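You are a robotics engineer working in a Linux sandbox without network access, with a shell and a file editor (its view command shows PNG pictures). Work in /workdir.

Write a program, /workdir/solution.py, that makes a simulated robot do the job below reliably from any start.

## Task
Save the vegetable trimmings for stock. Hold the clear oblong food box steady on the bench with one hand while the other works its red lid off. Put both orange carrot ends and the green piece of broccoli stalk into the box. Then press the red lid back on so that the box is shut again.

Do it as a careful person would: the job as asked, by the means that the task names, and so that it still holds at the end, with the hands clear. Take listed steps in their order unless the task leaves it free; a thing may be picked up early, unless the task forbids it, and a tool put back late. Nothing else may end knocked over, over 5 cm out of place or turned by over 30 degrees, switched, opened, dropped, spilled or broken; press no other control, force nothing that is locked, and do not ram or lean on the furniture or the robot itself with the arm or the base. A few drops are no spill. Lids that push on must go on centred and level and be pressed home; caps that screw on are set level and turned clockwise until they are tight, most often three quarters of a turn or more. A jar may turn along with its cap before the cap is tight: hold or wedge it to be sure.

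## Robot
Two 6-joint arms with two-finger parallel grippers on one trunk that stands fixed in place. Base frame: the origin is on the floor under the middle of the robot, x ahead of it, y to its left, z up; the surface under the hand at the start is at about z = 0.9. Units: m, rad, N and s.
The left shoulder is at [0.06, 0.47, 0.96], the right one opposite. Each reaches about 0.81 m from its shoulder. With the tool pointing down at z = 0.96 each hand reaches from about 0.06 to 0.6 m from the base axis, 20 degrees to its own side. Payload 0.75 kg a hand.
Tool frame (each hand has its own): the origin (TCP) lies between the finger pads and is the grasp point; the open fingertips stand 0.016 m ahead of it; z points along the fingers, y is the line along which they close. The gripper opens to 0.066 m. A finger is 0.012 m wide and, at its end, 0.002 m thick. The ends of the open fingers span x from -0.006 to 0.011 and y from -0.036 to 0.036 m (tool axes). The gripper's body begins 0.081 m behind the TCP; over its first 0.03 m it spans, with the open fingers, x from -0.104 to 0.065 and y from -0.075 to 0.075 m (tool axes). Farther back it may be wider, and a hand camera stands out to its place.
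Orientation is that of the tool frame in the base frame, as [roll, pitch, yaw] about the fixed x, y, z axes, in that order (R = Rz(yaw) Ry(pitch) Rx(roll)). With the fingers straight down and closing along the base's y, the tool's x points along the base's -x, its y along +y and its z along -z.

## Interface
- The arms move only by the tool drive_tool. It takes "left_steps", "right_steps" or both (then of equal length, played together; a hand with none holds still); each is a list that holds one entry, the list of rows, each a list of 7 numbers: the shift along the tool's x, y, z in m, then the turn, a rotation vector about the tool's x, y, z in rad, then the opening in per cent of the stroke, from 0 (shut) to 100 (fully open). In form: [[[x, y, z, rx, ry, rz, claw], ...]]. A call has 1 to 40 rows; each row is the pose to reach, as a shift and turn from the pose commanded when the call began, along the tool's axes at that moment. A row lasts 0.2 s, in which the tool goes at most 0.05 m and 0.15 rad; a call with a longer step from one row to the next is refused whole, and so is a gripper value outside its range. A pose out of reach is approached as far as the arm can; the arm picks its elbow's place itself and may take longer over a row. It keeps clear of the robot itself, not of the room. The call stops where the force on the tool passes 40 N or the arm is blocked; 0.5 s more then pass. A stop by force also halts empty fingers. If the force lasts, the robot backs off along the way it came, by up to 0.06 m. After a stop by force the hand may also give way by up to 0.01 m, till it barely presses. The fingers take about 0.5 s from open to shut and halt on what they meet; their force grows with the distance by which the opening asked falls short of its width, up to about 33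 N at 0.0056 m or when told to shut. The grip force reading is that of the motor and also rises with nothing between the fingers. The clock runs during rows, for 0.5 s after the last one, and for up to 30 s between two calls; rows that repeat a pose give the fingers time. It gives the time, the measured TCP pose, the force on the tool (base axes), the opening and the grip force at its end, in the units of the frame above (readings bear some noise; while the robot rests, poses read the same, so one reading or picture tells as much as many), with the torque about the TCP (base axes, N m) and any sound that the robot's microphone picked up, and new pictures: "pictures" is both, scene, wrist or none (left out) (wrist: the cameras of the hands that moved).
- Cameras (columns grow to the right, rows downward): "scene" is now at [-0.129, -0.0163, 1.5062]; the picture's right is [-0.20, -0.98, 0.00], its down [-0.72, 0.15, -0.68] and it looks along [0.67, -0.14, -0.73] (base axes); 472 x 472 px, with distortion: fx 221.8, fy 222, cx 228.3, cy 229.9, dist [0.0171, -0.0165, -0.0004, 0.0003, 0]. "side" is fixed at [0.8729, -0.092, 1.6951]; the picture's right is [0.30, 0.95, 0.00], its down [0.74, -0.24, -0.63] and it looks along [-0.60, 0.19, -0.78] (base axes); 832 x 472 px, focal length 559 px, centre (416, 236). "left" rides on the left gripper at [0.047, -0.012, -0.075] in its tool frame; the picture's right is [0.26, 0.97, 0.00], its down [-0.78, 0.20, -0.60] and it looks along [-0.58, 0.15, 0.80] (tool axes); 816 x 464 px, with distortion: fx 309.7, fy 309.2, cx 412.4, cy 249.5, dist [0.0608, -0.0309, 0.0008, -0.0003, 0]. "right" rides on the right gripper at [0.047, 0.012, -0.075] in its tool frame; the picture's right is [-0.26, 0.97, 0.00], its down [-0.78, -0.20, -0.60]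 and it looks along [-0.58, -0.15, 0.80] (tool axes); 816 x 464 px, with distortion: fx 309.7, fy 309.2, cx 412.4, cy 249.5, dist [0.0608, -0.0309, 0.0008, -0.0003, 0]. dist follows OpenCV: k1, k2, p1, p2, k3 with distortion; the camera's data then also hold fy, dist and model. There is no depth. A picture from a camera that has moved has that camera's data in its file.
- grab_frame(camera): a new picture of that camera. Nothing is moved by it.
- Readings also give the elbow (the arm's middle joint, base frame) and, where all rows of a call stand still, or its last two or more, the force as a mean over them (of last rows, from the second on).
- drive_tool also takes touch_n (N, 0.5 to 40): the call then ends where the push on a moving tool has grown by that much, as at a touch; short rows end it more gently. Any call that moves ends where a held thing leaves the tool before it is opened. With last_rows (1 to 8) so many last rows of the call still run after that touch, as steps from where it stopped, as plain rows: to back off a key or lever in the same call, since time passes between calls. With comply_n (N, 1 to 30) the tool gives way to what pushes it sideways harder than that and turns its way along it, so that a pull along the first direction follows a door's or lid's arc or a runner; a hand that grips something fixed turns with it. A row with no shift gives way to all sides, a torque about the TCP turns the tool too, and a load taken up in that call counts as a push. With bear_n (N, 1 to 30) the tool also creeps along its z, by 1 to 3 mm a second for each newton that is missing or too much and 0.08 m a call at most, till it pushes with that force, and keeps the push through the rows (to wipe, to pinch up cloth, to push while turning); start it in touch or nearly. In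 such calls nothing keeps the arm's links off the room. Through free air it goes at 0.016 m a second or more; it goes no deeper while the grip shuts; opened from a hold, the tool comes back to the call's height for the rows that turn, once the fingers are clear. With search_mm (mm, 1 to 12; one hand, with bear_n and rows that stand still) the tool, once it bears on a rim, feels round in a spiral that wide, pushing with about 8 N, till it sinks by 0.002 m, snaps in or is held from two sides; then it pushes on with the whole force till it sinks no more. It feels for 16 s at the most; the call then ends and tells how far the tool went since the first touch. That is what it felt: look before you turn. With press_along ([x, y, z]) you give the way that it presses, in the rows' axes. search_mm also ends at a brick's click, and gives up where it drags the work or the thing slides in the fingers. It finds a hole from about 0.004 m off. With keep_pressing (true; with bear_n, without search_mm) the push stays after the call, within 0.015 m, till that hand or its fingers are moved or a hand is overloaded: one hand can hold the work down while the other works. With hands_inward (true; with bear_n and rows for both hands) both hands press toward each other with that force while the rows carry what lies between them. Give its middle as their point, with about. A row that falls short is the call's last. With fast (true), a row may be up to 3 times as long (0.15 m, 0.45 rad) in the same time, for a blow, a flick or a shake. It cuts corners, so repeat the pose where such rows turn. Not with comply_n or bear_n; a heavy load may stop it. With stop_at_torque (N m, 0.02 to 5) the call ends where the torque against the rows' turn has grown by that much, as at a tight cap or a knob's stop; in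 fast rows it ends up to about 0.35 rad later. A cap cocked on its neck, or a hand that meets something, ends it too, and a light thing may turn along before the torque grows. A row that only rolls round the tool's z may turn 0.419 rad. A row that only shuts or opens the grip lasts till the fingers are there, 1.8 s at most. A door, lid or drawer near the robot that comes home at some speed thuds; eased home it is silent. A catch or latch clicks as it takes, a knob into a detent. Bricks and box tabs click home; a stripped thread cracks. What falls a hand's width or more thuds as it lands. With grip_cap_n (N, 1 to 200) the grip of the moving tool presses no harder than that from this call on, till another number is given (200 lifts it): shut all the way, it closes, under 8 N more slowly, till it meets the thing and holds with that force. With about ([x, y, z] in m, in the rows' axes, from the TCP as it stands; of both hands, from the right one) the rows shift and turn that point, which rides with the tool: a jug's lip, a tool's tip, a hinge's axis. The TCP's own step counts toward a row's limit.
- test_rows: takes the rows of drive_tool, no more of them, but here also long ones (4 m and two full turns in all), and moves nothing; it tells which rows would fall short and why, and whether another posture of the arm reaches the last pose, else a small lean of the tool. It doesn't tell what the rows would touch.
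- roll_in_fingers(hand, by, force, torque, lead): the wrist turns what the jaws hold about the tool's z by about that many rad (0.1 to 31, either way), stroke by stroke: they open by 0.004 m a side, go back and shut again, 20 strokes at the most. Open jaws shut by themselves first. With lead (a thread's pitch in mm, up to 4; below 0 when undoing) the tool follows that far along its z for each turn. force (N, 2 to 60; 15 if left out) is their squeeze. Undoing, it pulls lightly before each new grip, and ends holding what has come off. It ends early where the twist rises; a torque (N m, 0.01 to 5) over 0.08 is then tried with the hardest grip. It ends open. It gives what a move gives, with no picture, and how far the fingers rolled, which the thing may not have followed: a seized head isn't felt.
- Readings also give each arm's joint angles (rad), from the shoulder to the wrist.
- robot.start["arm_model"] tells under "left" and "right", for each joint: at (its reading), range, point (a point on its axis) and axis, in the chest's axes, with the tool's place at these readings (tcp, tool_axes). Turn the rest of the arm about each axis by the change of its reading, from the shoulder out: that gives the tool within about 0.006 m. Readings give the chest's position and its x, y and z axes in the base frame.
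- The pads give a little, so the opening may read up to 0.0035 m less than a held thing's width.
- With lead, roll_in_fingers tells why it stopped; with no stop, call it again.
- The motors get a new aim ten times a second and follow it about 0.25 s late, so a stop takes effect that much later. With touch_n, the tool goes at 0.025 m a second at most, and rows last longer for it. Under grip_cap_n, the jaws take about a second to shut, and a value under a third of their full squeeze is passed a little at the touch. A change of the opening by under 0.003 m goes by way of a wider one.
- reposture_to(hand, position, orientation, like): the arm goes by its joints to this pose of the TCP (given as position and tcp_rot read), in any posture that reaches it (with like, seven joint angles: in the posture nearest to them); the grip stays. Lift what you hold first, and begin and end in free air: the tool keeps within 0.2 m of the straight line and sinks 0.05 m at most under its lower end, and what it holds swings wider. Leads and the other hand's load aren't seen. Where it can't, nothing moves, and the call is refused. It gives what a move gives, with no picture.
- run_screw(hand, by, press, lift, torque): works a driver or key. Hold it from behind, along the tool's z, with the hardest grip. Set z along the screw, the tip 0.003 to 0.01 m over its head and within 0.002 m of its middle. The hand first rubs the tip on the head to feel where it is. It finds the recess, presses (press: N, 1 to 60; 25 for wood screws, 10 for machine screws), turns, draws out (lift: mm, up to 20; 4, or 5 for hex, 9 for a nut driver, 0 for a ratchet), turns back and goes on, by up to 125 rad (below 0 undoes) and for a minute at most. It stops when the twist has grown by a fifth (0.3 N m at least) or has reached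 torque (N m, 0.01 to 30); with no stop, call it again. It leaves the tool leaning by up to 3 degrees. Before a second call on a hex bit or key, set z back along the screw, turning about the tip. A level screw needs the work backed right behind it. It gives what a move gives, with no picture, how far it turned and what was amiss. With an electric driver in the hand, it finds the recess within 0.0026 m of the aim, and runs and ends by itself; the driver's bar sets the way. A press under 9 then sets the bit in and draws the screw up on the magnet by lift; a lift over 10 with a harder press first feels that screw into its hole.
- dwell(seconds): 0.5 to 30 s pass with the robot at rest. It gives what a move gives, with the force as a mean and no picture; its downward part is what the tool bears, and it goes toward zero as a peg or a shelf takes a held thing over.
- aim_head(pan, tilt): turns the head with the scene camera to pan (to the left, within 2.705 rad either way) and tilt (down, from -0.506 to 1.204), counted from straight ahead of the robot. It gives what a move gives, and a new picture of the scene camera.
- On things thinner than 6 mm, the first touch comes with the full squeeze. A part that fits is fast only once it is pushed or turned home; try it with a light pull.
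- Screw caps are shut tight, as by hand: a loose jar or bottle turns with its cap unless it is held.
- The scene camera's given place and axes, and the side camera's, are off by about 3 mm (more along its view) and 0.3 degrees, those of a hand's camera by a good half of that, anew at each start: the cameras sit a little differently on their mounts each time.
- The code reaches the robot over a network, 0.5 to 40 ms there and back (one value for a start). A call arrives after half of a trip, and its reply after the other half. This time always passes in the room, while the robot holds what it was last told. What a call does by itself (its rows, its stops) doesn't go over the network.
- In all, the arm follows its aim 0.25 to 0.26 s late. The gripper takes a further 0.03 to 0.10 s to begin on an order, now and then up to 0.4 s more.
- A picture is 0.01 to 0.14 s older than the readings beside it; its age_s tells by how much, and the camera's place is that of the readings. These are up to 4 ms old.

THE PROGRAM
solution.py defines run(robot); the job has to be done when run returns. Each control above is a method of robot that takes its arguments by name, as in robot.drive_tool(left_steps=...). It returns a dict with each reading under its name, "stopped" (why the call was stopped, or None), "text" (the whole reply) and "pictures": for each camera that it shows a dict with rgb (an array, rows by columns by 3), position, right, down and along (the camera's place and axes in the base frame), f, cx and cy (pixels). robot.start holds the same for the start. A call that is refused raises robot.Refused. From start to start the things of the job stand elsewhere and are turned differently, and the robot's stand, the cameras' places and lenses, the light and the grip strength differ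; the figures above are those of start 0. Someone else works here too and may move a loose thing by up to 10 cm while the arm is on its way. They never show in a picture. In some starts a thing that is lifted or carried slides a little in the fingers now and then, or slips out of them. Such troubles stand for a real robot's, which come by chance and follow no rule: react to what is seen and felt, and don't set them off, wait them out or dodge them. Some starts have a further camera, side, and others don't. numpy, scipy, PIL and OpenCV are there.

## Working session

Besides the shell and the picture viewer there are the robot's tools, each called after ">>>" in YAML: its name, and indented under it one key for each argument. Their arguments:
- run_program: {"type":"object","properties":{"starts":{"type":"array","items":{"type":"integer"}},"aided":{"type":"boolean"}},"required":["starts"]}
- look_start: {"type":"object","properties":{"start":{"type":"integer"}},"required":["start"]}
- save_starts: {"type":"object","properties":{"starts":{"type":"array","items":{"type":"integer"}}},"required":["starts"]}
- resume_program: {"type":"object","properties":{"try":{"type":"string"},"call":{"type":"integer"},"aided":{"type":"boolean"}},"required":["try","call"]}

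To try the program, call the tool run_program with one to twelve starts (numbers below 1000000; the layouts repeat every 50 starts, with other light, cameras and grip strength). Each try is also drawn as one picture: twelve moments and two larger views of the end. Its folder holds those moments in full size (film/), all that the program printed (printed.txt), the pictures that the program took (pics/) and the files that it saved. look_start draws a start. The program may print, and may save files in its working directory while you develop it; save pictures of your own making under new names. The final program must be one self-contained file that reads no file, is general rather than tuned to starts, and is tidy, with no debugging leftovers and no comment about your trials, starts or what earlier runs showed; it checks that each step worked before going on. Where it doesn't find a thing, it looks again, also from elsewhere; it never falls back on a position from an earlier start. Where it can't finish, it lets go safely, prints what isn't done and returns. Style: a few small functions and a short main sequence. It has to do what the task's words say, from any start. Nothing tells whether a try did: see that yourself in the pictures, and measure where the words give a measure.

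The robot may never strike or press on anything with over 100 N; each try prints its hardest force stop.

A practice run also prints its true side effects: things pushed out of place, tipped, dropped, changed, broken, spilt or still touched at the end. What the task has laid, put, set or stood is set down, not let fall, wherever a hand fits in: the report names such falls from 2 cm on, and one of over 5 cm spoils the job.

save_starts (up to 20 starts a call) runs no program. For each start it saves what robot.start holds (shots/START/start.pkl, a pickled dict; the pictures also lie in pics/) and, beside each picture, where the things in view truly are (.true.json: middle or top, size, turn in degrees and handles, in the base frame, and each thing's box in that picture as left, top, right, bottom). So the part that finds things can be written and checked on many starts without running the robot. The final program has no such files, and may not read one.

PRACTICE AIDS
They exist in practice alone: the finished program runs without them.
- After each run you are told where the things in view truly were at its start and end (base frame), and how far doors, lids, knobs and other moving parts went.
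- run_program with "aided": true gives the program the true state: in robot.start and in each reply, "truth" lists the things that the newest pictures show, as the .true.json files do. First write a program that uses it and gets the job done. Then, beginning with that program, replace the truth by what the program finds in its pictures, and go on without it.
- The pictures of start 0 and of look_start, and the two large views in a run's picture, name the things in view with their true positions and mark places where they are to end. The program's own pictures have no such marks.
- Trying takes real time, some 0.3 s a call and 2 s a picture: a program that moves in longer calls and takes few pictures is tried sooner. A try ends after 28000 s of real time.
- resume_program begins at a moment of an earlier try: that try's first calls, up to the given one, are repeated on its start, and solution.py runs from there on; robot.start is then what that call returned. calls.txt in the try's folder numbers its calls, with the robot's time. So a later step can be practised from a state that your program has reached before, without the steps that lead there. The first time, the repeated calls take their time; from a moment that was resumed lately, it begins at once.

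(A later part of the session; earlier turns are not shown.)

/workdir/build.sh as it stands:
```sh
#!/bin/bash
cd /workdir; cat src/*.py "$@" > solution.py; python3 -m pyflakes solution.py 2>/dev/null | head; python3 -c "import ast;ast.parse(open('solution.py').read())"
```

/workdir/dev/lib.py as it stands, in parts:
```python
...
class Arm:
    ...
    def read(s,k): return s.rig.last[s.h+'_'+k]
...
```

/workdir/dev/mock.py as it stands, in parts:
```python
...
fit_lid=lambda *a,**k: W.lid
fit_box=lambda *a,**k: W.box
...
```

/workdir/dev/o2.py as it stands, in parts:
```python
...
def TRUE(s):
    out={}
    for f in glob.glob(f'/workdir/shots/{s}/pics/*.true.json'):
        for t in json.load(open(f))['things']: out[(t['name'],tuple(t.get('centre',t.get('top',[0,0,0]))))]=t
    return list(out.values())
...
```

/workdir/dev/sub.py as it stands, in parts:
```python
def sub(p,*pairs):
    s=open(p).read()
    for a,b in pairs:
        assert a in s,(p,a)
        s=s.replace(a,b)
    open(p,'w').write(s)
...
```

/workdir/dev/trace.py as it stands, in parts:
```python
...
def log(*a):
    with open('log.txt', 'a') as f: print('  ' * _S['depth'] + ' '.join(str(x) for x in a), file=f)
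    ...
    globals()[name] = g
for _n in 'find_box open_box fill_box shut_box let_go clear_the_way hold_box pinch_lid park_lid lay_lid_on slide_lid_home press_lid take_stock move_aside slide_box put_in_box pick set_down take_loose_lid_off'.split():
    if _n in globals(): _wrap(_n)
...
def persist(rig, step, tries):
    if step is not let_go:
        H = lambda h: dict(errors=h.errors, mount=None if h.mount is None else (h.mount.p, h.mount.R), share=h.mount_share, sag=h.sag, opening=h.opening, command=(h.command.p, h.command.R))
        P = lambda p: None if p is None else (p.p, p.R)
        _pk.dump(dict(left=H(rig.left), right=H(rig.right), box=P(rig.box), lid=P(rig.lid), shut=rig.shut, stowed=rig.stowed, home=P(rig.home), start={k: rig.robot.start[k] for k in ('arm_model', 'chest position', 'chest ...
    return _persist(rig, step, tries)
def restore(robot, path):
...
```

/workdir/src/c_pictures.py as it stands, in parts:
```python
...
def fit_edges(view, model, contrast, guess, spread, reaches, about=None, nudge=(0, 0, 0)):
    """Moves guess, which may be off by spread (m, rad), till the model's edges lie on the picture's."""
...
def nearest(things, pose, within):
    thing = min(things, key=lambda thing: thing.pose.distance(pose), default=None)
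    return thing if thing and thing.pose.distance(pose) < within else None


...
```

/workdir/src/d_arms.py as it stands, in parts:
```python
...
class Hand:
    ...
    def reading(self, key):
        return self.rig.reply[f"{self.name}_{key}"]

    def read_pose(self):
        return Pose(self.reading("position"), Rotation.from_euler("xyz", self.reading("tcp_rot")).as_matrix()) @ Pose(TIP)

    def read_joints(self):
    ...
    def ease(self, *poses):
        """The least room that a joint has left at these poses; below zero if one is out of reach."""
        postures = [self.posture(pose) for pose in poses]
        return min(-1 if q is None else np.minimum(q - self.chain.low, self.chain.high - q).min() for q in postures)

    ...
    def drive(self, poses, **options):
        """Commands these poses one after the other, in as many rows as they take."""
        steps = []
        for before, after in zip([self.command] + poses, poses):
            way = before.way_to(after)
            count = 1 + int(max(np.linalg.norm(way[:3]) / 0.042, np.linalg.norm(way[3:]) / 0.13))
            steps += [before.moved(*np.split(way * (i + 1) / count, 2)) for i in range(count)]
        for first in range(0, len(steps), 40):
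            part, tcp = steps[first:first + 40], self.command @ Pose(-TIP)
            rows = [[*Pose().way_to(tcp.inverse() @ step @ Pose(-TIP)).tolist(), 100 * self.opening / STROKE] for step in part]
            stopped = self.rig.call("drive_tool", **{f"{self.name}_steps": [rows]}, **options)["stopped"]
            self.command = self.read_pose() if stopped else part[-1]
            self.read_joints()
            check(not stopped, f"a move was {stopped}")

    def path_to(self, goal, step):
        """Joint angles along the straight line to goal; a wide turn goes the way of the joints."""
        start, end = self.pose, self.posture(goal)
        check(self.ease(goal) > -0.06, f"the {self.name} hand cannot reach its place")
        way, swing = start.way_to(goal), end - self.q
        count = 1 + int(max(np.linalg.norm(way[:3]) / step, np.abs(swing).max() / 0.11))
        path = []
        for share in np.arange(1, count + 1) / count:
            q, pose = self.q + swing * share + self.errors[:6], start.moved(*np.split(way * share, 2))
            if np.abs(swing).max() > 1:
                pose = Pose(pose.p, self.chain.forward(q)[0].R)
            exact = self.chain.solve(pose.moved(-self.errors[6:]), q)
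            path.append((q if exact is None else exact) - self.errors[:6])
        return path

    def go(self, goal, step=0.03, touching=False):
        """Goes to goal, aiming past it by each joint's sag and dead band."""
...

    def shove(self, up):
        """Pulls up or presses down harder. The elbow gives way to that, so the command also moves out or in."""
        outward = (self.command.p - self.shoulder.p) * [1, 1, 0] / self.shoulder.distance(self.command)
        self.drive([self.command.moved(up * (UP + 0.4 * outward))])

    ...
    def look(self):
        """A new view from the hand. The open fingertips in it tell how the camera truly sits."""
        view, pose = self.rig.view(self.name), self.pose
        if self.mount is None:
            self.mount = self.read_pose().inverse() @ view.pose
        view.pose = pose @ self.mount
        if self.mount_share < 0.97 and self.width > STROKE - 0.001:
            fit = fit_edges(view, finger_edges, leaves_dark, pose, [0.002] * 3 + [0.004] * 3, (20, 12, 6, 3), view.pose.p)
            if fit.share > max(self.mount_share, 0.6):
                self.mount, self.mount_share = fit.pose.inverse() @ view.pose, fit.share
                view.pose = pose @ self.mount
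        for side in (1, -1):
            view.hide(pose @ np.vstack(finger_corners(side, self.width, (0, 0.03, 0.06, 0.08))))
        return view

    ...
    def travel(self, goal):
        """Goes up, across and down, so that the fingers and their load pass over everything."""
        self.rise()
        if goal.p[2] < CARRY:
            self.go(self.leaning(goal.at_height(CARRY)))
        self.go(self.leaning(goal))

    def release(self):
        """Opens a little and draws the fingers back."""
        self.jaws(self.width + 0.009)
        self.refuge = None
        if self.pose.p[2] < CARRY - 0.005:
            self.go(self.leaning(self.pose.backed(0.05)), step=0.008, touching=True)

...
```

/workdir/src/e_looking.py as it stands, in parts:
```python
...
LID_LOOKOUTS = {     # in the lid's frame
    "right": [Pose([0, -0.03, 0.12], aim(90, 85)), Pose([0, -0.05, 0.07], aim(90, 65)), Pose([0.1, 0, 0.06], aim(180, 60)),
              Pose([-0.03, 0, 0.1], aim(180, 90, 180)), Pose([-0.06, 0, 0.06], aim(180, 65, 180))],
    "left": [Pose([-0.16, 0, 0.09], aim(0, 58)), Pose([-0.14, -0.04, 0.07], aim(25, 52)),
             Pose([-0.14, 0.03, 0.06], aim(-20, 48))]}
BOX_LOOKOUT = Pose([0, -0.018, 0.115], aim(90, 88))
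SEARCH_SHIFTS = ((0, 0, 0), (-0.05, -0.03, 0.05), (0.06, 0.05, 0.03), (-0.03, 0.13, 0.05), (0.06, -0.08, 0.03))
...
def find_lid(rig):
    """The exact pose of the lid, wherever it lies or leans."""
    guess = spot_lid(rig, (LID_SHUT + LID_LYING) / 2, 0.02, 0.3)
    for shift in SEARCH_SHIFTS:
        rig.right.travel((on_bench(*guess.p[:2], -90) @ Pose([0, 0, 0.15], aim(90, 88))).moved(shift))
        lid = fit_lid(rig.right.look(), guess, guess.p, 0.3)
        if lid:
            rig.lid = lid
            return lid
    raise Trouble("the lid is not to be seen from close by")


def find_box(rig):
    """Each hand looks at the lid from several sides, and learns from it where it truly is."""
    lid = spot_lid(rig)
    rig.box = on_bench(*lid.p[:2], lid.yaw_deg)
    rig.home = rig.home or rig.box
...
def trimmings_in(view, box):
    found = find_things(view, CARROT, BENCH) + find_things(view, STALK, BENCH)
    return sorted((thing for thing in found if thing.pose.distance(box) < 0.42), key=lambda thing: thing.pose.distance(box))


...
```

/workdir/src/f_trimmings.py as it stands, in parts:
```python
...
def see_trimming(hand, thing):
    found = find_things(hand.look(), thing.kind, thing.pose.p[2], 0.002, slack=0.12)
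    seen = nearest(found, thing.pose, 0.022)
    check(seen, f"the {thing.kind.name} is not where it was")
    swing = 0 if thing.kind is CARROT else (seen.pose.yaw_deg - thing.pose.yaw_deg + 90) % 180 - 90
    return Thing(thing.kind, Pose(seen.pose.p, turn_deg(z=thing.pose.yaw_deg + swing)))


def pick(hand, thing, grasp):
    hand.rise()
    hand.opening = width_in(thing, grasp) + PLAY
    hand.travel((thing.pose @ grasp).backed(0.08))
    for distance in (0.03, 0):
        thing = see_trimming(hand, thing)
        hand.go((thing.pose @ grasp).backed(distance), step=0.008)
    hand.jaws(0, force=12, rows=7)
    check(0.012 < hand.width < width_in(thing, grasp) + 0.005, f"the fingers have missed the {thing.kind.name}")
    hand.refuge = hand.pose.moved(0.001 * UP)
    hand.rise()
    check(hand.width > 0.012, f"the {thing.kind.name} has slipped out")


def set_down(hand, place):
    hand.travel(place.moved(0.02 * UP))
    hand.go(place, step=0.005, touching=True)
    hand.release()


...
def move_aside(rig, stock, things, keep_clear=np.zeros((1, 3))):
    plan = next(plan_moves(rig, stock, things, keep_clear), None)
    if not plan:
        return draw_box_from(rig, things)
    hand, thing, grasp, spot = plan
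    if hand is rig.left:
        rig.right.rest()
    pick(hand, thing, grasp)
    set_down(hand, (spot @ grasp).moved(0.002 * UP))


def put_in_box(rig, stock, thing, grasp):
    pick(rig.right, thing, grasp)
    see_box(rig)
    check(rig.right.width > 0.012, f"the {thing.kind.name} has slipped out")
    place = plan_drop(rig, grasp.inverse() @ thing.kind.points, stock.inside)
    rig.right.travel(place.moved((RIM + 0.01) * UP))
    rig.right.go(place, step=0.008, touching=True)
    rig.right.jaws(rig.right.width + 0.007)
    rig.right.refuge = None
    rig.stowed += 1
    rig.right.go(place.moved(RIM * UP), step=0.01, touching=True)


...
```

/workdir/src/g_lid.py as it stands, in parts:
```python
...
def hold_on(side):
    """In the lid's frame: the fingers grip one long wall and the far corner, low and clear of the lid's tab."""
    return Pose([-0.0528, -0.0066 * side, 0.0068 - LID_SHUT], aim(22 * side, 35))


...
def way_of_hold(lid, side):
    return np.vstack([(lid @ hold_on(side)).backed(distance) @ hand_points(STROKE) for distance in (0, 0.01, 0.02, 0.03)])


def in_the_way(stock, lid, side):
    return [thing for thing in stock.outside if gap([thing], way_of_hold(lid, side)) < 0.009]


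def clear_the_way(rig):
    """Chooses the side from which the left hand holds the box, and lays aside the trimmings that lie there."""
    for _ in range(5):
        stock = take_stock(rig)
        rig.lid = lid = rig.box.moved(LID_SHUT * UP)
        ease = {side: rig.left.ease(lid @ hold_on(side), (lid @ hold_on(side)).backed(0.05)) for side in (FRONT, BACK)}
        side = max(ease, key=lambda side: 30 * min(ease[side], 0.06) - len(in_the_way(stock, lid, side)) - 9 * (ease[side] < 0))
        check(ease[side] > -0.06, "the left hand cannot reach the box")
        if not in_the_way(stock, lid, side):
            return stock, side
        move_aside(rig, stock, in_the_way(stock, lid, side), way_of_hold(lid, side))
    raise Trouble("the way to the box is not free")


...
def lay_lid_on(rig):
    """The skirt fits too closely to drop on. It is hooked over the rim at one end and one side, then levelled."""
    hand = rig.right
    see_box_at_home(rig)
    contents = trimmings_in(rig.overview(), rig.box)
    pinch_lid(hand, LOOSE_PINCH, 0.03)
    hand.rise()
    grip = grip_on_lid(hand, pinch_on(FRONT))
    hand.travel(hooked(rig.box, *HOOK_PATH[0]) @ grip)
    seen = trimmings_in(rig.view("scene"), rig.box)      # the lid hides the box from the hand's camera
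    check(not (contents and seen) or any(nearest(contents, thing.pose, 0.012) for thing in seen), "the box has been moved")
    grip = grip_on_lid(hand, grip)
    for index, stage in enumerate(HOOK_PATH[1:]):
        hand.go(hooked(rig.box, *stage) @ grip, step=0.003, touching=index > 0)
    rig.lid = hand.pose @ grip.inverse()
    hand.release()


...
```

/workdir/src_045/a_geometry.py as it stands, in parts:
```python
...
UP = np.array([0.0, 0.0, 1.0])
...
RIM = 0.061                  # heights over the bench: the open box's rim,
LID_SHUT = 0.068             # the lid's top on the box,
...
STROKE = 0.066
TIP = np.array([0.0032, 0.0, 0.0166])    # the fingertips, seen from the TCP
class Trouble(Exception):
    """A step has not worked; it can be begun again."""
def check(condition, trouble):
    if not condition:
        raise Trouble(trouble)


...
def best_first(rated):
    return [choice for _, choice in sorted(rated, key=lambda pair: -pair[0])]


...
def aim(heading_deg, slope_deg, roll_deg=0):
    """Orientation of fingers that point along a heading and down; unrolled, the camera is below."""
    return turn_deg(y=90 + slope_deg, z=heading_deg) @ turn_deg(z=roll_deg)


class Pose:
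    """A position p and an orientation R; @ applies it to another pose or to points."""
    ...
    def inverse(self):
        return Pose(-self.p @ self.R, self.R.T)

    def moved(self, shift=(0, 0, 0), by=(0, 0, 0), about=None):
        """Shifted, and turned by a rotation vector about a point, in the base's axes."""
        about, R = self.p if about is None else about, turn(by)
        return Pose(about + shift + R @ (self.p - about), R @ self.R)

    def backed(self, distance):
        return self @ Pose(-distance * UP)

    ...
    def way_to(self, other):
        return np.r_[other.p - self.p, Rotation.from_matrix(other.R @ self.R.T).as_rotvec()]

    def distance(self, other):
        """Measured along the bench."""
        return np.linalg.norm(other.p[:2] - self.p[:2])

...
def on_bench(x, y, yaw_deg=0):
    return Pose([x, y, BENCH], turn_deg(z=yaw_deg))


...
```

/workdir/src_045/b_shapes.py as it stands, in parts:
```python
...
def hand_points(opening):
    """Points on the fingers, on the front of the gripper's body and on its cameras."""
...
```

```bash
cd /workdir; cat > t47.py <<'E'
import re,glob,sys,numpy as np
for run in sorted(sum((glob.glob(a) for a in sys.argv[1:]),[])):
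    L=open(run+'/log.txt').read().split('\n'); st=[]
    for i,l in enumerate(L):
        ind=(len(l)-len(l.lstrip()))//2
        if l.strip().startswith('> '): st=st[:ind]+[l.split()[1]]; j=i
        m=re.search(r'go (\w+) \[([^]]*)\] off \[([^]]*)\]',l)
        if m and st[ind-1]=='pick' and float(m[2].split()[2])<925 and float(m[3].split()[2])>3.2:
            print(run); print('\n'.join(x[:170] for x in L[j:i+3] if 'TRUE' not in x and 'look' not in x))
E
python3 t47.py 'runs/04[159]*' 'runs/050*'
```

```text
runs/041_start54
    > pick right, bro [426.4 -10.2 899.9] y-88.7 t0.0, [-1.6  0.6  4.3] y-20.0 t18.0
      = see_trimming bro [428.3  -5.8 895.8] y-90.2 t0.0 
      [192] go right [426. -13. 929.] off [-0.5 -2.3 -5.2] [-0.5  0.3 -0. ] q [ 1.07  0.14  1.14 -0.35] w 0.0519
      = see_trimming bro [430.3  -4.6 896.6] y-87.3 t0.0 
      [194] go right [431.  -3. 901.] off [-0.3  1.2  3.9] [ 0.3 -0.3 -0.4] q [ 1.03  0.16  1.11 -0.4 ] w 0.0515
      [195] jaws right 0 {'force': 12, 'rows': 7} -> 0.0203 10.7
runs/041_start72
    > pick right, car [408.9 -18.2 900. ] y-0.0 t0.0, [0.6 1.  4.1] y-120.0 t12.0
      = see_trimming car [407.8 -19.3 899.5] y-0.0 t0.0 
      [158] go right [405. -24. 933.] off [-0.1 -1.1 -7.1] [-0.4  0.2  0.4] q [ 1.    0.04  1.33 -0.16] w 0.0499
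      = see_trimming car [408.1 -19.2 900.5] y-0.0 t0.0 
      [160] go right [409. -18. 905.] off [1.2 1.6 4.9] [ 0.5 -0.6  0.1] q [ 1.    0.03  1.27 -0.16] w 0.0499
      [161] jaws right 0 {'force': 12, 'rows': 7} -> 0.0306 10.8
runs/049_start204
    > pick left, bro [501.6  98.2 900. ] y-12.7 t0.0, [-0.  -2.2  4.5] y90.0 t24.0
      [166] go left [ 508.  128. 1005.] off [ -9.7 -10.1  -6. ] [ 1.3  0.7 -0.5] q [ 0.97  0.44  1.38 -1.35] w 0.063
      = see_trimming bro [498.6  96.7 898.6] y-19.4 t0.0 
      [169] go left [502. 106. 930.] off [-1.3 -1.1 -0.1] [ 0.1 -0.1 -0. ] q [ 0.91  0.45  1.4  -1.44] w 0.063
      = see_trimming bro [498.5  97.1 899.1] y-19.7 t0.0 
      [171] go left [498.  95. 904.] off [ 2.2 -1.9  9.6] [-0.9 -1.1 -0.3] q [ 0.94  0.46  1.33 -1.47] w 0.0627
      [172] jaws left 0 {'force': 12, 'rows': 7} -> 0.0421 10.9
    > set_down left, [443.3  36.7 906.5] y137.3 t24.0
runs/050_start204
    > pick left, bro [501.9  98.1 900. ] y-12.6 t0.0, [-0.  -2.2  4.5] y90.0 t24.0
      [132] go left [ 509.  128. 1005.] off [ -9.5 -11.1  -5.6] [ 1.6  0.7 -0.3] q [ 0.96  0.43  1.38 -1.34] w 0.063
      = see_trimming bro [499.   96.4 898.3] y-19.2 t0.0 
      [135] go left [502. 106. 930.] off [-0.2  0.7 -0.5] [-0.1  0.  -0. ] q [ 0.9   0.45  1.4  -1.45] w 0.063
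      = see_trimming bro [498.4  97.4 899. ] y-19.4 t0.0 
      [137] go left [498.  95. 904.] off [ 1.8 -2.6  8.8] [-1.  -1.  -0.2] q [ 0.94  0.46  1.33 -1.46] w 0.0627
      [138] jaws left 0 {'force': 12, 'rows': 7} -> 0.042 11.4
    > set_down left, [443.5  36.6 906.5] y137.4 t24.0
runs/050_start212
      > pick right, bro [417.5   1.3 900. ] y-11.5 t0.0, [2.1 0.8 4.5] y20.0 t24.0
        = see_trimming bro [414.2  -0.4 895.2] y-8.2 t0.0 
        [38] go right [404.  -2. 927.] off [ 0.2 -0.9 -1.2] [-0.1  0.2 -0.3] q [ 1.06 -0.4   1.15 -2.15] w 0.0518
        = see_trimming bro [413.9  -0.4 896. ] y-7.3 t0.0 
        [40] go right [416.   0. 900.] off [-2.6  0.2  3.8] [0.  0.2 0.4] q [ 1.07 -0.4   1.09 -2.18] w 0.0522
        [41] jaws right 0 {'force': 12, 'rows': 7} -> 0.0203 10.1
      > set_down right, [ 644.2 -237.3  906.4] y38.5 t24.0
runs/050_start214
    > pick right, car [479.1 -56.9 900.1] y0.0 t0.0, [1.2 1.2 4.3] y-135.0 t18.0
      [109] go right [ 463.  -73. 1005.] off [-5.4  9.8 -2.4] [-0.9 -0.2  0. ] q [ 0.9   0.05  1.38 -0.02] w 0.05
      = see_trimming car [478.4 -58.4 898.8] y0.0 t0.0 
      [112] go right [473. -64. 932.] off [ 0.2 -0.3 -4. ] [-0.1  0.2  0.1] q [ 1.07  0.07  1.15 -0.05] w 0.05
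      = see_trimming car [477.9 -58.2 899.3] y0.0 t0.0 
      [114] go right [479. -57. 904.] off [2.1 3.9 6. ] [ 1.  -0.6  0.1] q [ 1.05  0.07  1.1  -0.05] w 0.05
      [115] jaws right 0 {'force': 12, 'rows': 7} -> 0.03 11.1
```

```bash
cd /workdir; sed -n 130,140p runs/050_start204/calls.txt | cut -c1-150; cat > solution.py <<'E'
def run(robot):
    print(robot.start["text"])
    for c in ("left", "scene", "side"):
        try: robot.grab_frame(camera=c)
        except robot.Refused as e: print(e)
E
```

```text
130 233.4 s drive_tool
131 233.5 s grab_frame
132 240.2 s drive_tool
133 241.0 s drive_tool
134 241.0 s grab_frame
135 243.1 s drive_tool
136 243.1 s grab_frame
137 244.6 s drive_tool
138 247.5 s drive_tool
139 249.5 s drive_tool
140 250.2 s drive_tool
```

>>> resume_program:
  try: "runs/050_start204"
  call: 137
  aided: true

```text
start 204: the program ran to its end; ended at 245 s after 3 calls; force stops 0; side effects: dirty plate is still touched; picture: runs/051_start204/film.png
truly, at the start (base frame, m): food box middle [0.36, -0.124, 0.93], turned -90.0 degrees; carrot end middle [0.574, -0.11, 0.908], turned 153.0 degrees; broccoli stalk middle [0.499, 0.1, 0.909], turned -18.0 degrees; carrot end middle [0.421, 0.086, 0.908], turned -92.0 degrees; lid middle [0.36, -0.124, 0.959], turned -90.0 degrees; dirty plate middle [0.675, 0.096, 0.912], turned -90.0 degrees; sponge middle [0.585, 0.316, 0.916]
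truly, at the end (base frame, m): food box middle [0.361, -0.123, 0.93], turned -91.0 degrees; carrot end middle [0.363, -0.087, 0.912], turned -78.0 degrees; broccoli stalk middle [0.499, 0.1, 0.909], turned -18.0 degrees; carrot end middle [0.346, -0.157, 0.912], turned -145.0 degrees; dirty plate middle [0.676, 0.103, 0.913], turned -84.0 degrees; sponge middle [0.585, 0.316, 0.916]; lid middle [0.383, -0.392, 0.918], turned -84.0 degrees; top drawer middle [0.443, 0.312, 0.741], slid to 0.0 (shut 0.0, open 0.42); scouring pad middle [0.74, 0.301, 0.905], turned -3.0 degrees; kitchen timer middle [0.77, -0.124, 0.917], turned -90.0 degrees; dial middle [0.77, -0.124, 0.948], turned to 0.0 degrees (shut 0.0, open 355.0); dish brush middle [0.86, 0.136, 0.92], turned -86.0 degrees; coffee mug middle [0.58, -0.414, 0.947], turned 110.0 degrees; plastic tumbler middle [0.765, -0.244, 0.946], turned -90.0 degrees; middle drawer middle [0.44, 0.313, 0.55], slid to 0.0 (shut 0.0, open 0.42)
truly, parts that move: dial turns from 0 (shut) to 355 (open) degrees: 0 at the start, 0 to 0 on the way, 0 at the end; top drawer slides from 0 (shut) to 420 (open) mm: 0 at the start, 0 to 0 on the way, 0 at the end; left cupboard door turns from 0 (shut) to 95 (open) degrees: 0 at the start, 0 to 0 on the way, 0 at the end; middle drawer slides from 0 (shut) to 420 (open) mm: 0 at the start, 0 to 0 on the way, 0 at the end
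time: 244.6
left_position: [0.5006, 0.0937, 0.9335]
left_tcp_rot: [3.07, 0.466, 1.187]
left_ft_force: [7.8, -2.3, 11.8]
left_moment: [0.26, -0.11, -0.08]
left_grip_width: 0.0627
left_grip_force: 0.1
left_joint angles: [0.559, 0.733, 0.0, 0.942, 0.457, 1.328, -1.461]
left_elbow: [0.2681, 0.3399, 1.1431]
right_position: [0.2874, -0.4667, 1.1585]
right_tcp_rot: [3.094, 0.035, 3.124]
right_ft_force: [3.9, -0.1, -1.1]
right_moment: [0.06, -0.12, 0.0]
right_grip_width: 0.0659
right_grip_force: 0.1
right_joint angles: [-0.026, -0.403, 0.0, 1.639, 0.049, 1.871, 0.005]
right_elbow: [-0.003, -0.468, 1.259]
left joints allow a turn about the tool's z of: [1.571, -4.363]
chest position: [-0.0001, 0.0001, 0.9601]
chest axes: [[1.0, 0.0, 0.0002], [0.0, 1.0, 0.0], [-0.0002, 0.0, 1.0]]
head pan, tilt: [-0.129, 0.899]
```

```bash
cd /workdir; ls runs/051_start204/pics; python3 - <<'E'
import cv2,glob,numpy as np
fs=sorted(f for f in glob.glob('runs/051_start204/pics/*.png'))[-3:]; print(fs)
ims=[cv2.imread(f) for f in fs]; ims=[cv2.resize(i,None,fx=600/i.shape[0],fy=600/i.shape[0]) for i in ims]
W=max(i.shape[1] for i in ims); ims=[cv2.copyMakeBorder(i,0,0,0,W-i.shape[1],0) for i in ims]
cv2.imwrite('v/a.png',np.vstack(ims[-2:]))
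E
```

```text
169_left.json
169_left.png
170_scene.json
170_scene.png
171_side.json
171_side.png
['runs/051_start204/pics/169_left.png', 'runs/051_start204/pics/170_scene.png', 'runs/051_start204/pics/171_side.png']
```

View /workdir/v/a.png

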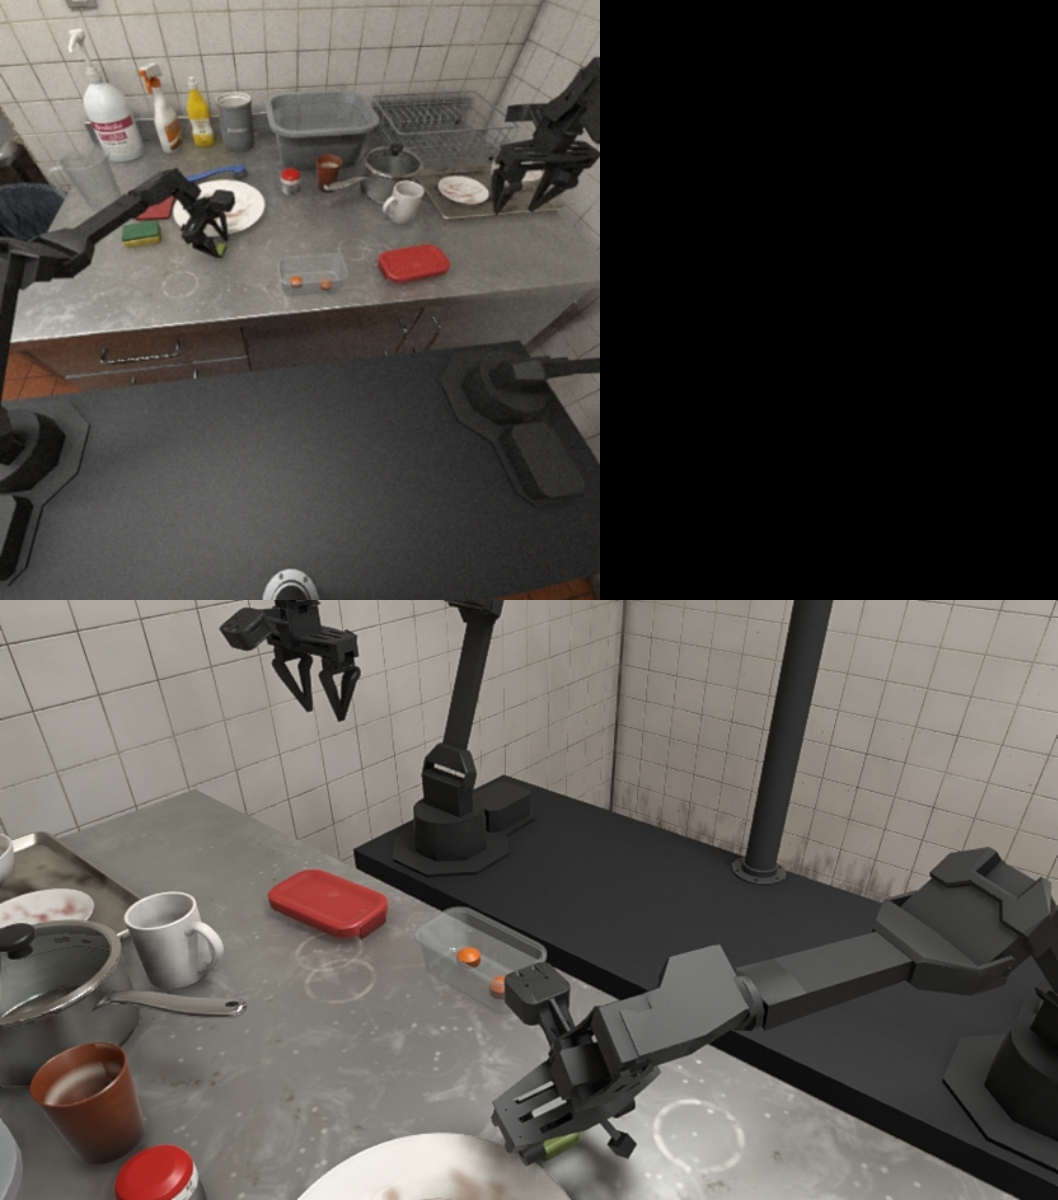

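```bash
cd /workdir; cat dev/mock.py; cat t38.py; python3 - <<'E'
exec(open('/workdir/dev/o2.py').read())
for s in (0,4,14):
    T=TRUE(s); b=[t for t in T if t['name']=='food box'][0]['centre']
    for t in T:
        if 'centre' in t and s==4: print(t['name'],np.round(np.array(t['centre'])-b,3),t.get('size'))
D=[]
for s in range(35):
    T=TRUE(s); b=np.array([t for t in T if t['name']=='food box'][0]['centre'])
    D.append(min(np.linalg.norm(np.array(t['centre'])[:2]-b[:2]-[.315,.22]) for t in T if t['name'] in('carrot end','broccoli stalk')))
print(np.sort(D).round(3))
E
```

```text
# kinematic mock of the robot and of perception, for planning/reach checks
exec(open('/workdir/dev/o2.py').read())
import io,contextlib
class W: pass
class Ref(Exception): pass
class MockRobot:
    Refused=Ref
    def __init__(s,st): s.start={k:v for k,v in st.items()}
def setup(s,box=None,veg=None):
    st=pickle.load(open(f'/workdir/shots/{s}/start.pkl','rb')); T=TRUE(s); c=[t for t in T if t['name']=='lid'][0]['centre']
    W.origin=on_bench(c[0],c[1],-90); W.box=W.origin if box is None else box(W.origin); W.lid=W.box.moved(LID_SHUT*UP)
    W.veg=[[k,on_bench(*t['centre'][:2],t['yaw'])] for k in(CARROT,STALK) for t in T if t['name']==k.name]
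    if veg: veg(W.veg)
    W.held={}; W.width={'left':STROKE,'right':STROKE}; W.notes=[]; W.moves=0; W.shut=True; W.rows=0; W.minq5=9; W.low=9; W.picks=[]
    return MockRobot(st)
def fixed_room(points):
    l=W.origin.inverse()@points; p=l[...,:2]
    d=[p[...,1]+0.11,np.linalg.norm(p-[-0.22,0.315],axis=-1)-0.135,np.linalg.norm(p-[0.29,0.22],axis=-1)-0.06,0.33-p[...,1],np.linalg.norm(p-[-0.44,0.225],axis=-1)-0.06]
    for k,P in [(BOX,W.box),(LID,W.lid)]+W.veg: d.append(outside_by(P.inverse()@points,k.half_sides,k.radius)-0.004)
    if W.shut: d.append(outside_by(W.box.inverse()@points-[0,0.055,0],LID.half_sides,LID.radius)-0.01)
    return np.min(d,0)
bench_room=lambda v,m: fixed_room
Rig.view=lambda s,c: c
Hand.look=lambda s: s.name
Hand.learn_errors=lambda s,a,b: 0
Hand.width=property(lambda s: W.width[s.name])
def find_box(rig):
    lid=spot_lid(rig); rig.box=on_bench(*lid.p[:2],lid.yaw_deg); rig.home=rig.home or rig.box
    for hand in (rig.right,rig.left):
        for l in LID_LOOKOUTS[hand.name]: hand.travel(lid@l)
        hand.rest()
fit_lid=lambda *a,**k: W.lid
fit_box=lambda *a,**k: W.box
def find_things(v,kind,*a,**k): return [Thing(LID,W.lid)] if kind is LID else [Thing(kk,P) for kk,P in W.veg if kk is kind]
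def drive(s,poses,**o):
    if 'grip_cap_n' in o or s.opening>W.width[s.name]+1e-6 or s.name not in W.held and s.opening>0.0516 or s.name not in W.held and s.opening!=0.0515:
        P=s.pose; w=s.opening
        if s.name in W.held and w>W.width[s.name]:
            i=W.held.pop(s.name)[0]
            if isinstance(i,int): p=W.veg[i][1]; W.veg[i][1]=on_bench(*p.p[:2],p.yaw_deg)
            if i=='lid' and W.lid.p[2]>0.95: W.lid=W.box.moved(LID_SHUT*UP); W.shut=s.rig.shut=True
        elif s.name in W.held: w=W.width[s.name]
        elif 'grip_cap_n' in o and w==0.0515: w=0.063; W.held[s.name]=('box',None)
        elif 'grip_cap_n' in o and w==0:
            for i,(k,Q) in enumerate(W.veg):
                if np.linalg.norm(Q.p-P.p)<0.012: W.held[s.name]=(i,P.inverse()@Q); w=2*k.half_sides[1]; W.picks.append(s.name[0]+k.name[0]+'%d'%np.degrees(np.arccos(min(1,-P.R[2,2]))).round())
            if s.name not in W.held and np.linalg.norm((W.box.inverse()@P.p)[:2]-[0.03,-0.043])<0.003: W.held[s.name]=('slide',P.inverse()@W.box); w=0.007; W.picks.append('SLIDE')
            if s.name not in W.held: W.held[s.name]=('lid',P.inverse()@W.lid if W.lid.p[2]>0.95 else pinch_on(FRONT).inverse()); w=0.011
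        W.width[s.name]=w
    for b,a in zip([s.command]+poses,poses):
        way=b.way_to(a); n=1+int(max(np.linalg.norm(way[:3])/0.042,np.linalg.norm(way[3:])/0.13))
        for i in range(n):
            q=s.chain.solve(b.moved(*np.split(way*(i+1)/n,2)),s.q); W.rows+=1
            if q is None: W.notes.append('noIK '+s.name); continue
            if np.abs(q-s.q).max()>0.45: W.notes.append('jump %s %s'%(s.name,(q-s.q).round(2)))
            if q[4]<0.07: W.notes.append('singular %s %s'%(s.name,q.round(2)))
            s.q=q; P=s.pose; pts=P@hand_points(W.width[s.name]); h=W.held.get(s.name,(None,))[0]
            if pts[:,2].min()<BENCH: W.notes.append('bench %s %.3f'%(s.name,pts[:,2].min()))
            if gap([Thing(*v) for j,v in enumerate(W.veg) if np.linalg.norm(v[1].p-P.p)>0.025 and j!=h and v[1].distance(W.box)>0.06],pts)<0: W.notes.append('veg '+s.name)
            lb=W.origin.inverse()@pts
            if ((np.linalg.norm(lb[:,:2]-[0.29,0.22],axis=1)<0.06)&(lb[:,2]<0.1)).any(): W.notes.append('mug')
            if ((np.linalg.norm(lb[:,:2]-[-0.22,0.315],axis=1)<0.135)&(lb[:,2]<0.026)).any(): W.notes.append('plate')
    s.command=poses[-1]; W.moves+=1
    if s.name in W.held:
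        i,rel=W.held[s.name]
        if isinstance(i,int): W.veg[i][1]=s.pose@rel
        if i=='slide':
            new=s.pose@rel; d=new@W.box.inverse()
            for v in W.veg:
                if outside_by(W.box.inverse()@v[1].p,(.07,.035),.018)<0: v[1]=d@v[1]
            for v in W.veg:
                if 0<outside_by(new.inverse()@v[1].p,(.07,.035),.018)<0.011: W.notes.append('boxhitsveg')
            W.box=on_bench(*new.p[:2],new.yaw_deg)
            if W.shut: W.lid=W.box.moved(LID_SHUT*UP)
        if i=='lid':
            W.lid=s.pose@rel
            if W.lid.distance(W.box)<0.03 and W.lid.p[2]<0.968: W.lid=W.lid.at_height(0.968)
            if W.lid.p[2]>0.972: W.shut=s.rig.shut=False
Hand.drive=drive
dead_band=lambda r: np.zeros(6)
def trial(s,**k):
    r=setup(s,**k); out=io.StringIO(); t=time.time()
    with contextlib.redirect_stdout(out): run(r)
    L=out.getvalue().strip().split('\n'); notes=list(dict.fromkeys(n[:14] for n in W.notes))
    return '%s %s picks=%s rows=%d %s %s %.0fs'%(s,'OK' if 'is shut' in L[-1] else 'FAIL',' '.join(W.picks)+' in '+' '.join('%s%d'%(k.name[0],(W.box.inverse()@P.p)[0]*1000) for k,P in W.veg),W.rows,notes or '',list(dict.fromkeys(L[:-1])) or '',time.time()-t)
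if sys.argv[0].endswith('mock.py'):
    from multiprocessing import Pool
    with Pool(os.cpu_count()) as p:
        for l in p.imap(trial,[int(a) for a in sys.argv[1:]] or range(35)): print(l,flush=True)
exec(open('/workdir/dev/mock.py').read())
from multiprocessing import Pool
_pick=pick
def clear(kind,P,skip):
    pts=P@(kind.points if kind is not BOX else solid((.072,.037,.018,0)))
    l=W.origin.inverse()@pts; p=l[:,:2]
    d=[p[:,1]+0.11-0.01,np.linalg.norm(p-[-0.22,0.315],axis=-1)-0.135,np.linalg.norm(p-[0.29,0.22],axis=-1)-0.06,0.33-p[:,1],np.linalg.norm(p-[-0.44,0.225],axis=-1)-0.06]
    for j,(k,Q) in enumerate(W.veg):
        if j!=skip: d.append(outside_by(Q.inverse()@pts,k.half_sides,k.radius))
    if kind is not BOX: d.append(outside_by(W.box.inverse()@pts,(.072,.037),.018))
    if not W.shut: d.append(outside_by(W.lid.inverse()@pts,LID.half_sides,LID.radius)-(0.012 if kind is BOX else 0))
    if kind is BOX and any(outside_by(P.inverse()@Q.p,(.072,.037),.018)<0 for k,Q in W.veg): return False
    return np.min(d)>0.004
def pick(hand,thing,grasp):
    r=W.rng
    if W.todo=='box' and not W.shut or W.todo=='shut' or W.todo in (0,1,2) and W.veg[W.todo][1].distance(thing.pose)<0.01:
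        for _ in range(200):
            a=r.uniform(0,6.283); s=r.uniform(0.05,0.1)*np.array([np.cos(a),np.sin(a),0])
            if W.todo in('box','shut'):
                if clear(BOX,W.box.moved(s),-1): W.box=W.box.moved(s); W.lid=W.lid.moved(s*W.shut); W.note='box->%s'%W.box.p[:2].round(3); break
            elif clear(W.veg[W.todo][0],W.veg[W.todo][1].moved(s),W.todo):
                W.veg[W.todo][1]=W.veg[W.todo][1].moved(s); W.note='veg%d->%s'%(W.todo,W.veg[W.todo][1].p[:2].round(3)); break
        W.todo=None; raise Trouble('moved')
    return _pick(hand,thing,grasp)
def job(seed):
    W.rng=np.random.default_rng(seed); W.todo=sys.argv[1] if sys.argv[1]!='veg' else int(W.rng.integers(3)); W.note=''
    o=trial(seed%35); return 'seed%d '%seed+o+' '+W.note+' from %s'%W.origin.p[:2]
globals()['persist'].__defaults__
_persist=persist
persist=lambda rig,step,tries:_persist(rig,step,min(tries,3))
with Pool(2) as p:
    for l in p.imap(job,range(int(sys.argv[2]),int(sys.argv[3])) if sys.argv[2]!='-' else map(int,sys.argv[3:])): print(l,flush=True)
food box [0. 0. 0.] [0.162, 0.09, 0.061]
carrot end [ 0.214  0.014 -0.022] [0.032, 0.032, 0.017]
broccoli stalk [ 0.139  0.224 -0.021] [0.045, 0.022, 0.018]
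carrot end [ 0.061  0.21  -0.022] [0.032, 0.032, 0.017]
lid [0.    0.    0.029] [0.17, 0.098, 0.017]
sponge [ 0.225  0.44  -0.014] None
[0.166 0.17  0.173 0.176 0.187 0.19  0.192 0.2   0.205 0.207 0.21  0.21  0.211 0.212 0.213 0.216 0.224 0.224 0.225 0.227 0.229 0.23  0.232 0.238 0.241 0.246 0.248 0.248
 0.249 0.262 0.262 0.274 0.278 0.279 0.279]
```

```bash
cd /workdir; sed -i 's/p\[\.\.\.,1\]+0\.11,/p[...,1]+0.07,/' dev/mock.py; sed -i 's/p\[:,1\]+0\.11-0\.01/p[:,1]+0.075-0.01/' t38.py; OMP_NUM_THREADS=1 timeout 570 python3 t38.py veg 0 140 > /tmp/veg.txt 2>&1; wc -l /tmp/veg.txt; grep -c FAIL /tmp/veg.txt; grep "plate\|mug\|FAIL" /tmp/veg.txt | cut -c1-200; cat > t48.py <<'E'
import re,glob,numpy as np
for run in sorted(glob.glob('runs/0[2345]*')):
    try: L=open(run+'/log.txt').read().split('\n')
    except: continue
    box0=None
    for i,l in enumerate(L):
        m=re.search(r'TRUE.*foo \[([^]]*)\]',l)
        if m and box0 is None: box0=np.array(m[1].split(),float)[:2]; 
        if 'is not where it was' in l:
            j=next((k for k in range(i,len(L)) if '= take_stock' in L[k]),None); k=max(k for k in range(i) if '= take_stock' in L[k])
            if j is None or box0 is None: continue
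            P=lambda s:[np.array(x.split(),float)[:2] for x in re.findall(r'(?:car|bro) \[([^]]*)\]',s.split('out')[1])]
            for p in P(L[j]):
                d=min([np.linalg.norm(p-q) for q in P(L[k])])
                if d>25: print(run[5:],'moved %.0f'%d,'rel',(p-box0).round(),'to plate centre %.0f'%np.linalg.norm(p-box0-[315,220]))
E
python3 t48.py
```

```text
140 /tmp/veg.txt
1
seed8 8 OK picks=rc6 rc36 rb48 rb36 in c-36 c36 b0 rows=982 ['plate'] ['fill_box: moved'] 3s veg2->[ 0.558 -0.039] from [ 0.36 -0.15]
seed79 9 OK picks=rc12 rc12 rc30 rb30 in c36 c-36 b0 rows=1000 ['plate'] ['open_box: moved'] 5s veg0->[0.466 0.019] from [ 0.31  -0.191]
seed82 12 FAIL picks=SLIDE in c12 c-267 b-128 rows=365  ['open_box: moved', 'open_box: a trimming lies where no hand can get at it'] 88s veg2->[ 0.451 -0.042] from [ 0.46  -0.143]
022_start3 moved 58 rel [ 88. 201.] to plate centre 228
022_start3 moved 180 rel [-123.  249.] to plate centre 439
024_start14 moved 60 rel [ -7. 174.] to plate centre 325
035_start12 moved 86 rel [ 53. 159.] to plate centre 269
035_start13 moved 83 rel [ 62. -89.] to plate centre 399
035_start21 moved 55 rel [ 50. 258.] to plate centre 267
035_start5 moved 57 rel [112. 100.] to plate centre 236
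040_start25 moved 93 rel [ 99. 172.] to plate centre 221
041_start74 moved 50 rel [-13. 222.] to plate centre 328
043_start150 moved 99 rel [ 28. 140.] to plate centre 298
045_start213 moved 87 rel [-39. 298.] to plate centre 362
045_start228 moved 58 rel [ 34. 181.] to plate centre 284
045_start232 moved 83 rel [-23. 309.] to plate centre 350
049_start222 moved 87 rel [94. 36.] to plate centre 287
050_start212 moved 94 rel [ 93. 167.] to plate centre 228
```

```bash
cd /workdir; python3 - <<'E'
import sys; sys.path.insert(0,'dev')
from sub import sub
sub('src/a_geometry.py',('''    def distance(self, other):''','''    def stages_to(self, other, count):
        """So many evenly spaced poses, of which the last is the other one."""
        way = self.way_to(other)
        return [self.moved(*np.split(way * (index + 1) / count, 2)) for index in range(count)]

    def distance(self, other):'''))
sub('src/d_arms.py',
('''            count = 1 + int(max(np.linalg.norm(way[:3]) / 0.042, np.linalg.norm(way[3:]) / 0.13))
            steps += [before.moved(*np.split(way * (i + 1) / count, 2)) for i in range(count)]
        for first in range(0, len(steps), 40):
            part, tcp = steps[first:first + 40], self.command @ Pose(-TIP)
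            rows = [[*Pose().way_to(tcp.inverse() @ step @ Pose(-TIP)).tolist(), 100 * self.opening / STROKE] for step in part]
''','''            count = 1 + int(max(np.linalg.norm(way[:3]) / 0.042, np.linalg.norm(way[3:]) / 0.13))
            steps += before.stages_to(after, count)
        for index in range(0, len(steps), 40):
            part, tcp, claw = steps[index:index + 40], self.command @ Pose(-TIP), 100 * self.opening / STROKE
            rows = [[*Pose().way_to(tcp.inverse() @ step @ Pose(-TIP)).tolist(), claw] for step in part]
'''),
('''        way, swing = start.way_to(goal), end - self.q
        count = 1 + int(max(np.linalg.norm(way[:3]) / step, np.abs(swing).max() / 0.11))
        path = []
        for share in np.arange(1, count + 1) / count:
            q, pose = self.q + swing * share + self.errors[:6], start.moved(*np.split(way * share, 2))
''','''        swing, path = end - self.q, []
        count = 1 + int(max(np.linalg.norm(goal.p - start.p) / step, np.abs(swing).max() / 0.11))
        for index, pose in enumerate(start.stages_to(goal, count), 1):
            q = self.q + swing * index / count + self.errors[:6]
'''),
('''    def shove(self, up):''','''    def feel_down(self, goal):
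        """Goes down in short stages, and back up if something that was not seen holds the hand up."""
        start, sag = self.pose, self.sag
        for stage in start.stages_to(goal, 1 + int(abs(goal.p[2] - start.p[2]) / 0.013)):
            self.go(stage, step=0.008)
            if self.pose.p[2] > stage.p[2] + 0.008:
                self.sag = sag
                self.go(start, step=0.008, touching=True)
                raise Trouble(f"something is in the way of the {self.name} hand")

    def shove(self, up):'''),
('''        return Pose(self.reading("position"), Rotation.from_euler("xyz", self.reading("tcp_rot")).as_matrix()) @ Pose(TIP)
''','''        R = Rotation.from_euler("xyz", self.reading("tcp_rot")).as_matrix()
        return Pose(self.reading("position"), R) @ Pose(TIP)
'''),
('''            fit = fit_edges(view, finger_edges, leaves_dark, pose, [0.002] * 3 + [0.004] * 3, (20, 12, 6, 3), view.pose.p)
''','''            spread = [0.002] * 3 + [0.004] * 3
            fit = fit_edges(view, finger_edges, leaves_dark, pose, spread, (20, 12, 6, 3), view.pose.p)
'''))
sub('src/e_looking.py',
('''    "right": [Pose([0, -0.03, 0.12], aim(90, 85)), Pose([0, -0.05, 0.07], aim(90, 65)), Pose([0.1, 0, 0.06], aim(180, 60)),
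              Pose([-0.03, 0, 0.1], aim(180, 90, 180)), Pose([-0.06, 0, 0.06], aim(180, 65, 180))],
''','''    "right": [Pose([0, -0.03, 0.12], aim(90, 85)), Pose([0, -0.05, 0.07], aim(90, 65)),
              Pose([0.1, 0, 0.06], aim(180, 60)), Pose([-0.03, 0, 0.1], aim(180, 90, 180)),
              Pose([-0.06, 0, 0.06], aim(180, 65, 180))],
'''),
('''    for shift in SEARCH_SHIFTS:
        for _ in range(3):
            hand.travel((rig.box @ BOX_LOOKOUT).moved(shift))
            view = hand.look()
            box = fit_lid(view, rig.box.moved(LID_SHUT * UP), None, 0.01) if rig.shut else fit_box(view, rig.box)
            if not box:
                break
            last, rig.box, shift = rig.box, on_bench(*box.p[:2], box.yaw_deg), (0, 0, 0)
            if box.distance(last) < 0.012:
                return view
''','''    for shift in SEARCH_SHIFTS:
        box = rig.box
        for _ in range(3):     # a new place counts once it has been seen again from right above
            hand.travel((box @ BOX_LOOKOUT).moved(shift))
            view = hand.look()
            seen = fit_lid(view, box.moved(LID_SHUT * UP), None, 0.01) if rig.shut else fit_box(view, box)
            if not seen or seen.distance(rig.box) > 0.14:
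                break
            last, box, shift = box, on_bench(*seen.p[:2], seen.yaw_deg), (0, 0, 0)
            if box.distance(last) < 0.012:
                rig.box = box
                return view
'''),
('''    return sorted((thing for thing in found if thing.pose.distance(box) < 0.42), key=lambda thing: thing.pose.distance(box))
''','''    return best_first((-thing.pose.distance(box), thing) for thing in found if thing.pose.distance(box) < 0.42)
'''))
sub('src/f_trimmings.py',
('''    for distance in (0.03, 0):
        thing = see_trimming(hand, thing)
        hand.go((thing.pose @ grasp).backed(distance), step=0.008)
''','''    thing = see_trimming(hand, thing)
    hand.feel_down((thing.pose @ grasp).backed(0.03))
    thing = see_trimming(hand, thing)
    hand.go(thing.pose @ grasp, step=0.008)
'''),
('''def set_down(hand, place):
    hand.travel(place.moved(0.02 * UP))
    hand.go(place, step=0.005, touching=True)
    hand.release()
''','''def carry_to(hand, place):
    hand.travel(place.moved((RIM + 0.01) * UP))
    hand.feel_down(place.moved(0.02 * UP))
    hand.go(place, step=0.005, touching=True)
'''),
('''    set_down(hand, (spot @ grasp).moved(0.002 * UP))
''','''    carry_to(hand, (spot @ grasp).moved(0.002 * UP))
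    hand.release()
'''),
('''    rig.right.travel(place.moved((RIM + 0.01) * UP))
    rig.right.go(place, step=0.008, touching=True)
''','''    carry_to(rig.right, place)
'''))
sub('src/g_lid.py',
('''    return np.vstack([(lid @ hold_on(side)).backed(distance) @ hand_points(STROKE) for distance in (0, 0.01, 0.02, 0.03)])
''','''    hold, points = lid @ hold_on(side), hand_points(STROKE)
    return np.vstack([hold.backed(distance) @ points for distance in (0, 0.01, 0.02, 0.03)])
'''),
('''        side = max(ease, key=lambda side: 30 * min(ease[side], 0.06) - len(in_the_way(stock, lid, side)) - 9 * (ease[side] < 0))
''','''        side = best_first((30 * min(room, 0.06) - 9 * (room < 0) - len(in_the_way(stock, lid, side)), side)
                          for side, room in ease.items())[0]
'''),
('''    check(not (contents and seen) or any(nearest(contents, thing.pose, 0.012) for thing in seen), "the box has been moved")
''','''    if contents and seen:
        check(any(nearest(contents, thing.pose, 0.012) for thing in seen), "the box has been moved")
'''))
sub('dev/trace.py',('pick set_down','pick carry_to'))
E
awk 'length>120{print FILENAME": "FNR": "length}' src/*.py; OMP_NUM_THREADS=1 timeout 550 python3 dev/mock.py 2>&1 | cut -c1-150 | awk '{print}' | grep -v " OK picks=[a-z0-9 ]* in [-a-z0-9 ]* rows=[0-9]*   [0-9]*s"; echo done
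```

```text
done
```

```bash
cd /workdir; ls runs/050_start215/*.pkl; cat > dev/e31.py <<'E'

def run(robot):
    rig = restore(robot, '/workdir/runs/050_start215/state_fill_box_75.pkl')
    for step in (fill_box, shut_box):
        if not persist(rig, step, 8): return print('Not done')
    persist(rig, let_go, 3); print('done')
E
f=$(ls runs/050_start215/state_fill_box_*); sed -i "s#runs/050_start215/state_fill_box_75.pkl#$f#" dev/e31.py; ./build.sh dev/trace.py dev/e31.py; sed -n 72,94p runs/050_start215/calls.txt | tr '\n' ';'
```

```text
runs/050_start215/moves.pkl
runs/050_start215/state_fill_box_72.pkl
runs/050_start215/state_find_box_0.pkl
runs/050_start215/state_open_box_21.pkl
runs/050_start215/views.pkl
72 126.3 s drive_tool;73 127.9 s drive_tool;74 131.7 s drive_tool;75 132.8 s drive_tool;76 136.6 s drive_tool;77 136.6 s grab_frame;78 142.3 s drive_tool;79 143.0 s drive_tool;80 145.0 s drive_tool;81 148.5 s drive_tool;82 150.7 s drive_tool;83 152.1 s drive_tool;84 154.0 s drive_tool;85 155.0 s drive_tool;86 159.9 s drive_tool;87 160.0 s grab_frame;88 163.2 s drive_tool;89 163.3 s grab_frame;90 167.3 s drive_tool;91 168.1 s drive_tool;92 168.1 s grab_frame;93 170.0 s drive_tool;94 170.0 s grab_frame;
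```

>>> resume_program:
  try: "runs/050_start215"
  call: 72
  aided: true

```text
start 215: the program ran to its end; ended at 414 s after 212 calls; force stops 0; side effects: none; picture: runs/052_start215/film.png
truly, at the start (base frame, m): food box middle [0.41, -0.176, 0.93], turned -90.0 degrees; carrot end middle [0.499, -0.104, 0.908], turned -153.0 degrees; broccoli stalk middle [0.419, 0.11, 0.909], turned 136.0 degrees; carrot end middle [0.497, 0.066, 0.908], turned -43.0 degrees; lid middle [0.41, -0.176, 0.959], turned -90.0 degrees; worn scouring pad middle [0.65, 0.45, 0.905]
truly, at the end (base frame, m): food box middle [0.399, -0.209, 0.93], turned -86.0 degrees; carrot end middle [0.391, -0.171, 0.912], turned 169.0 degrees; broccoli stalk middle [0.39, -0.21, 0.913], turned 94.0 degrees; carrot end middle [0.394, -0.248, 0.912], turned -79.0 degrees; lid middle [0.399, -0.209, 0.959], turned -86.0 degrees; coffee mug middle [0.63, -0.466, 0.947], turned 110.0 degrees; worn scouring pad middle [0.65, 0.45, 0.905]
truly, parts that move: dial turns from 0 (shut) to 355 (open) degrees: 0 at the start, 0 to 0 on the way, 0 at the end; top drawer slides from 0 (shut) to 420 (open) mm: 0 at the start, 0 to 0 on the way, 0 at the end; left cupboard door turns from 0 (shut) to 95 (open) degrees: 0 at the start, 0 to 0 on the way, 0 at the end; middle drawer slides from 0 (shut) to 420 (open) mm: 0 at the start, 0 to 0 on the way, 0 at the end
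fill_box: the carrot end is not where it was
done
```

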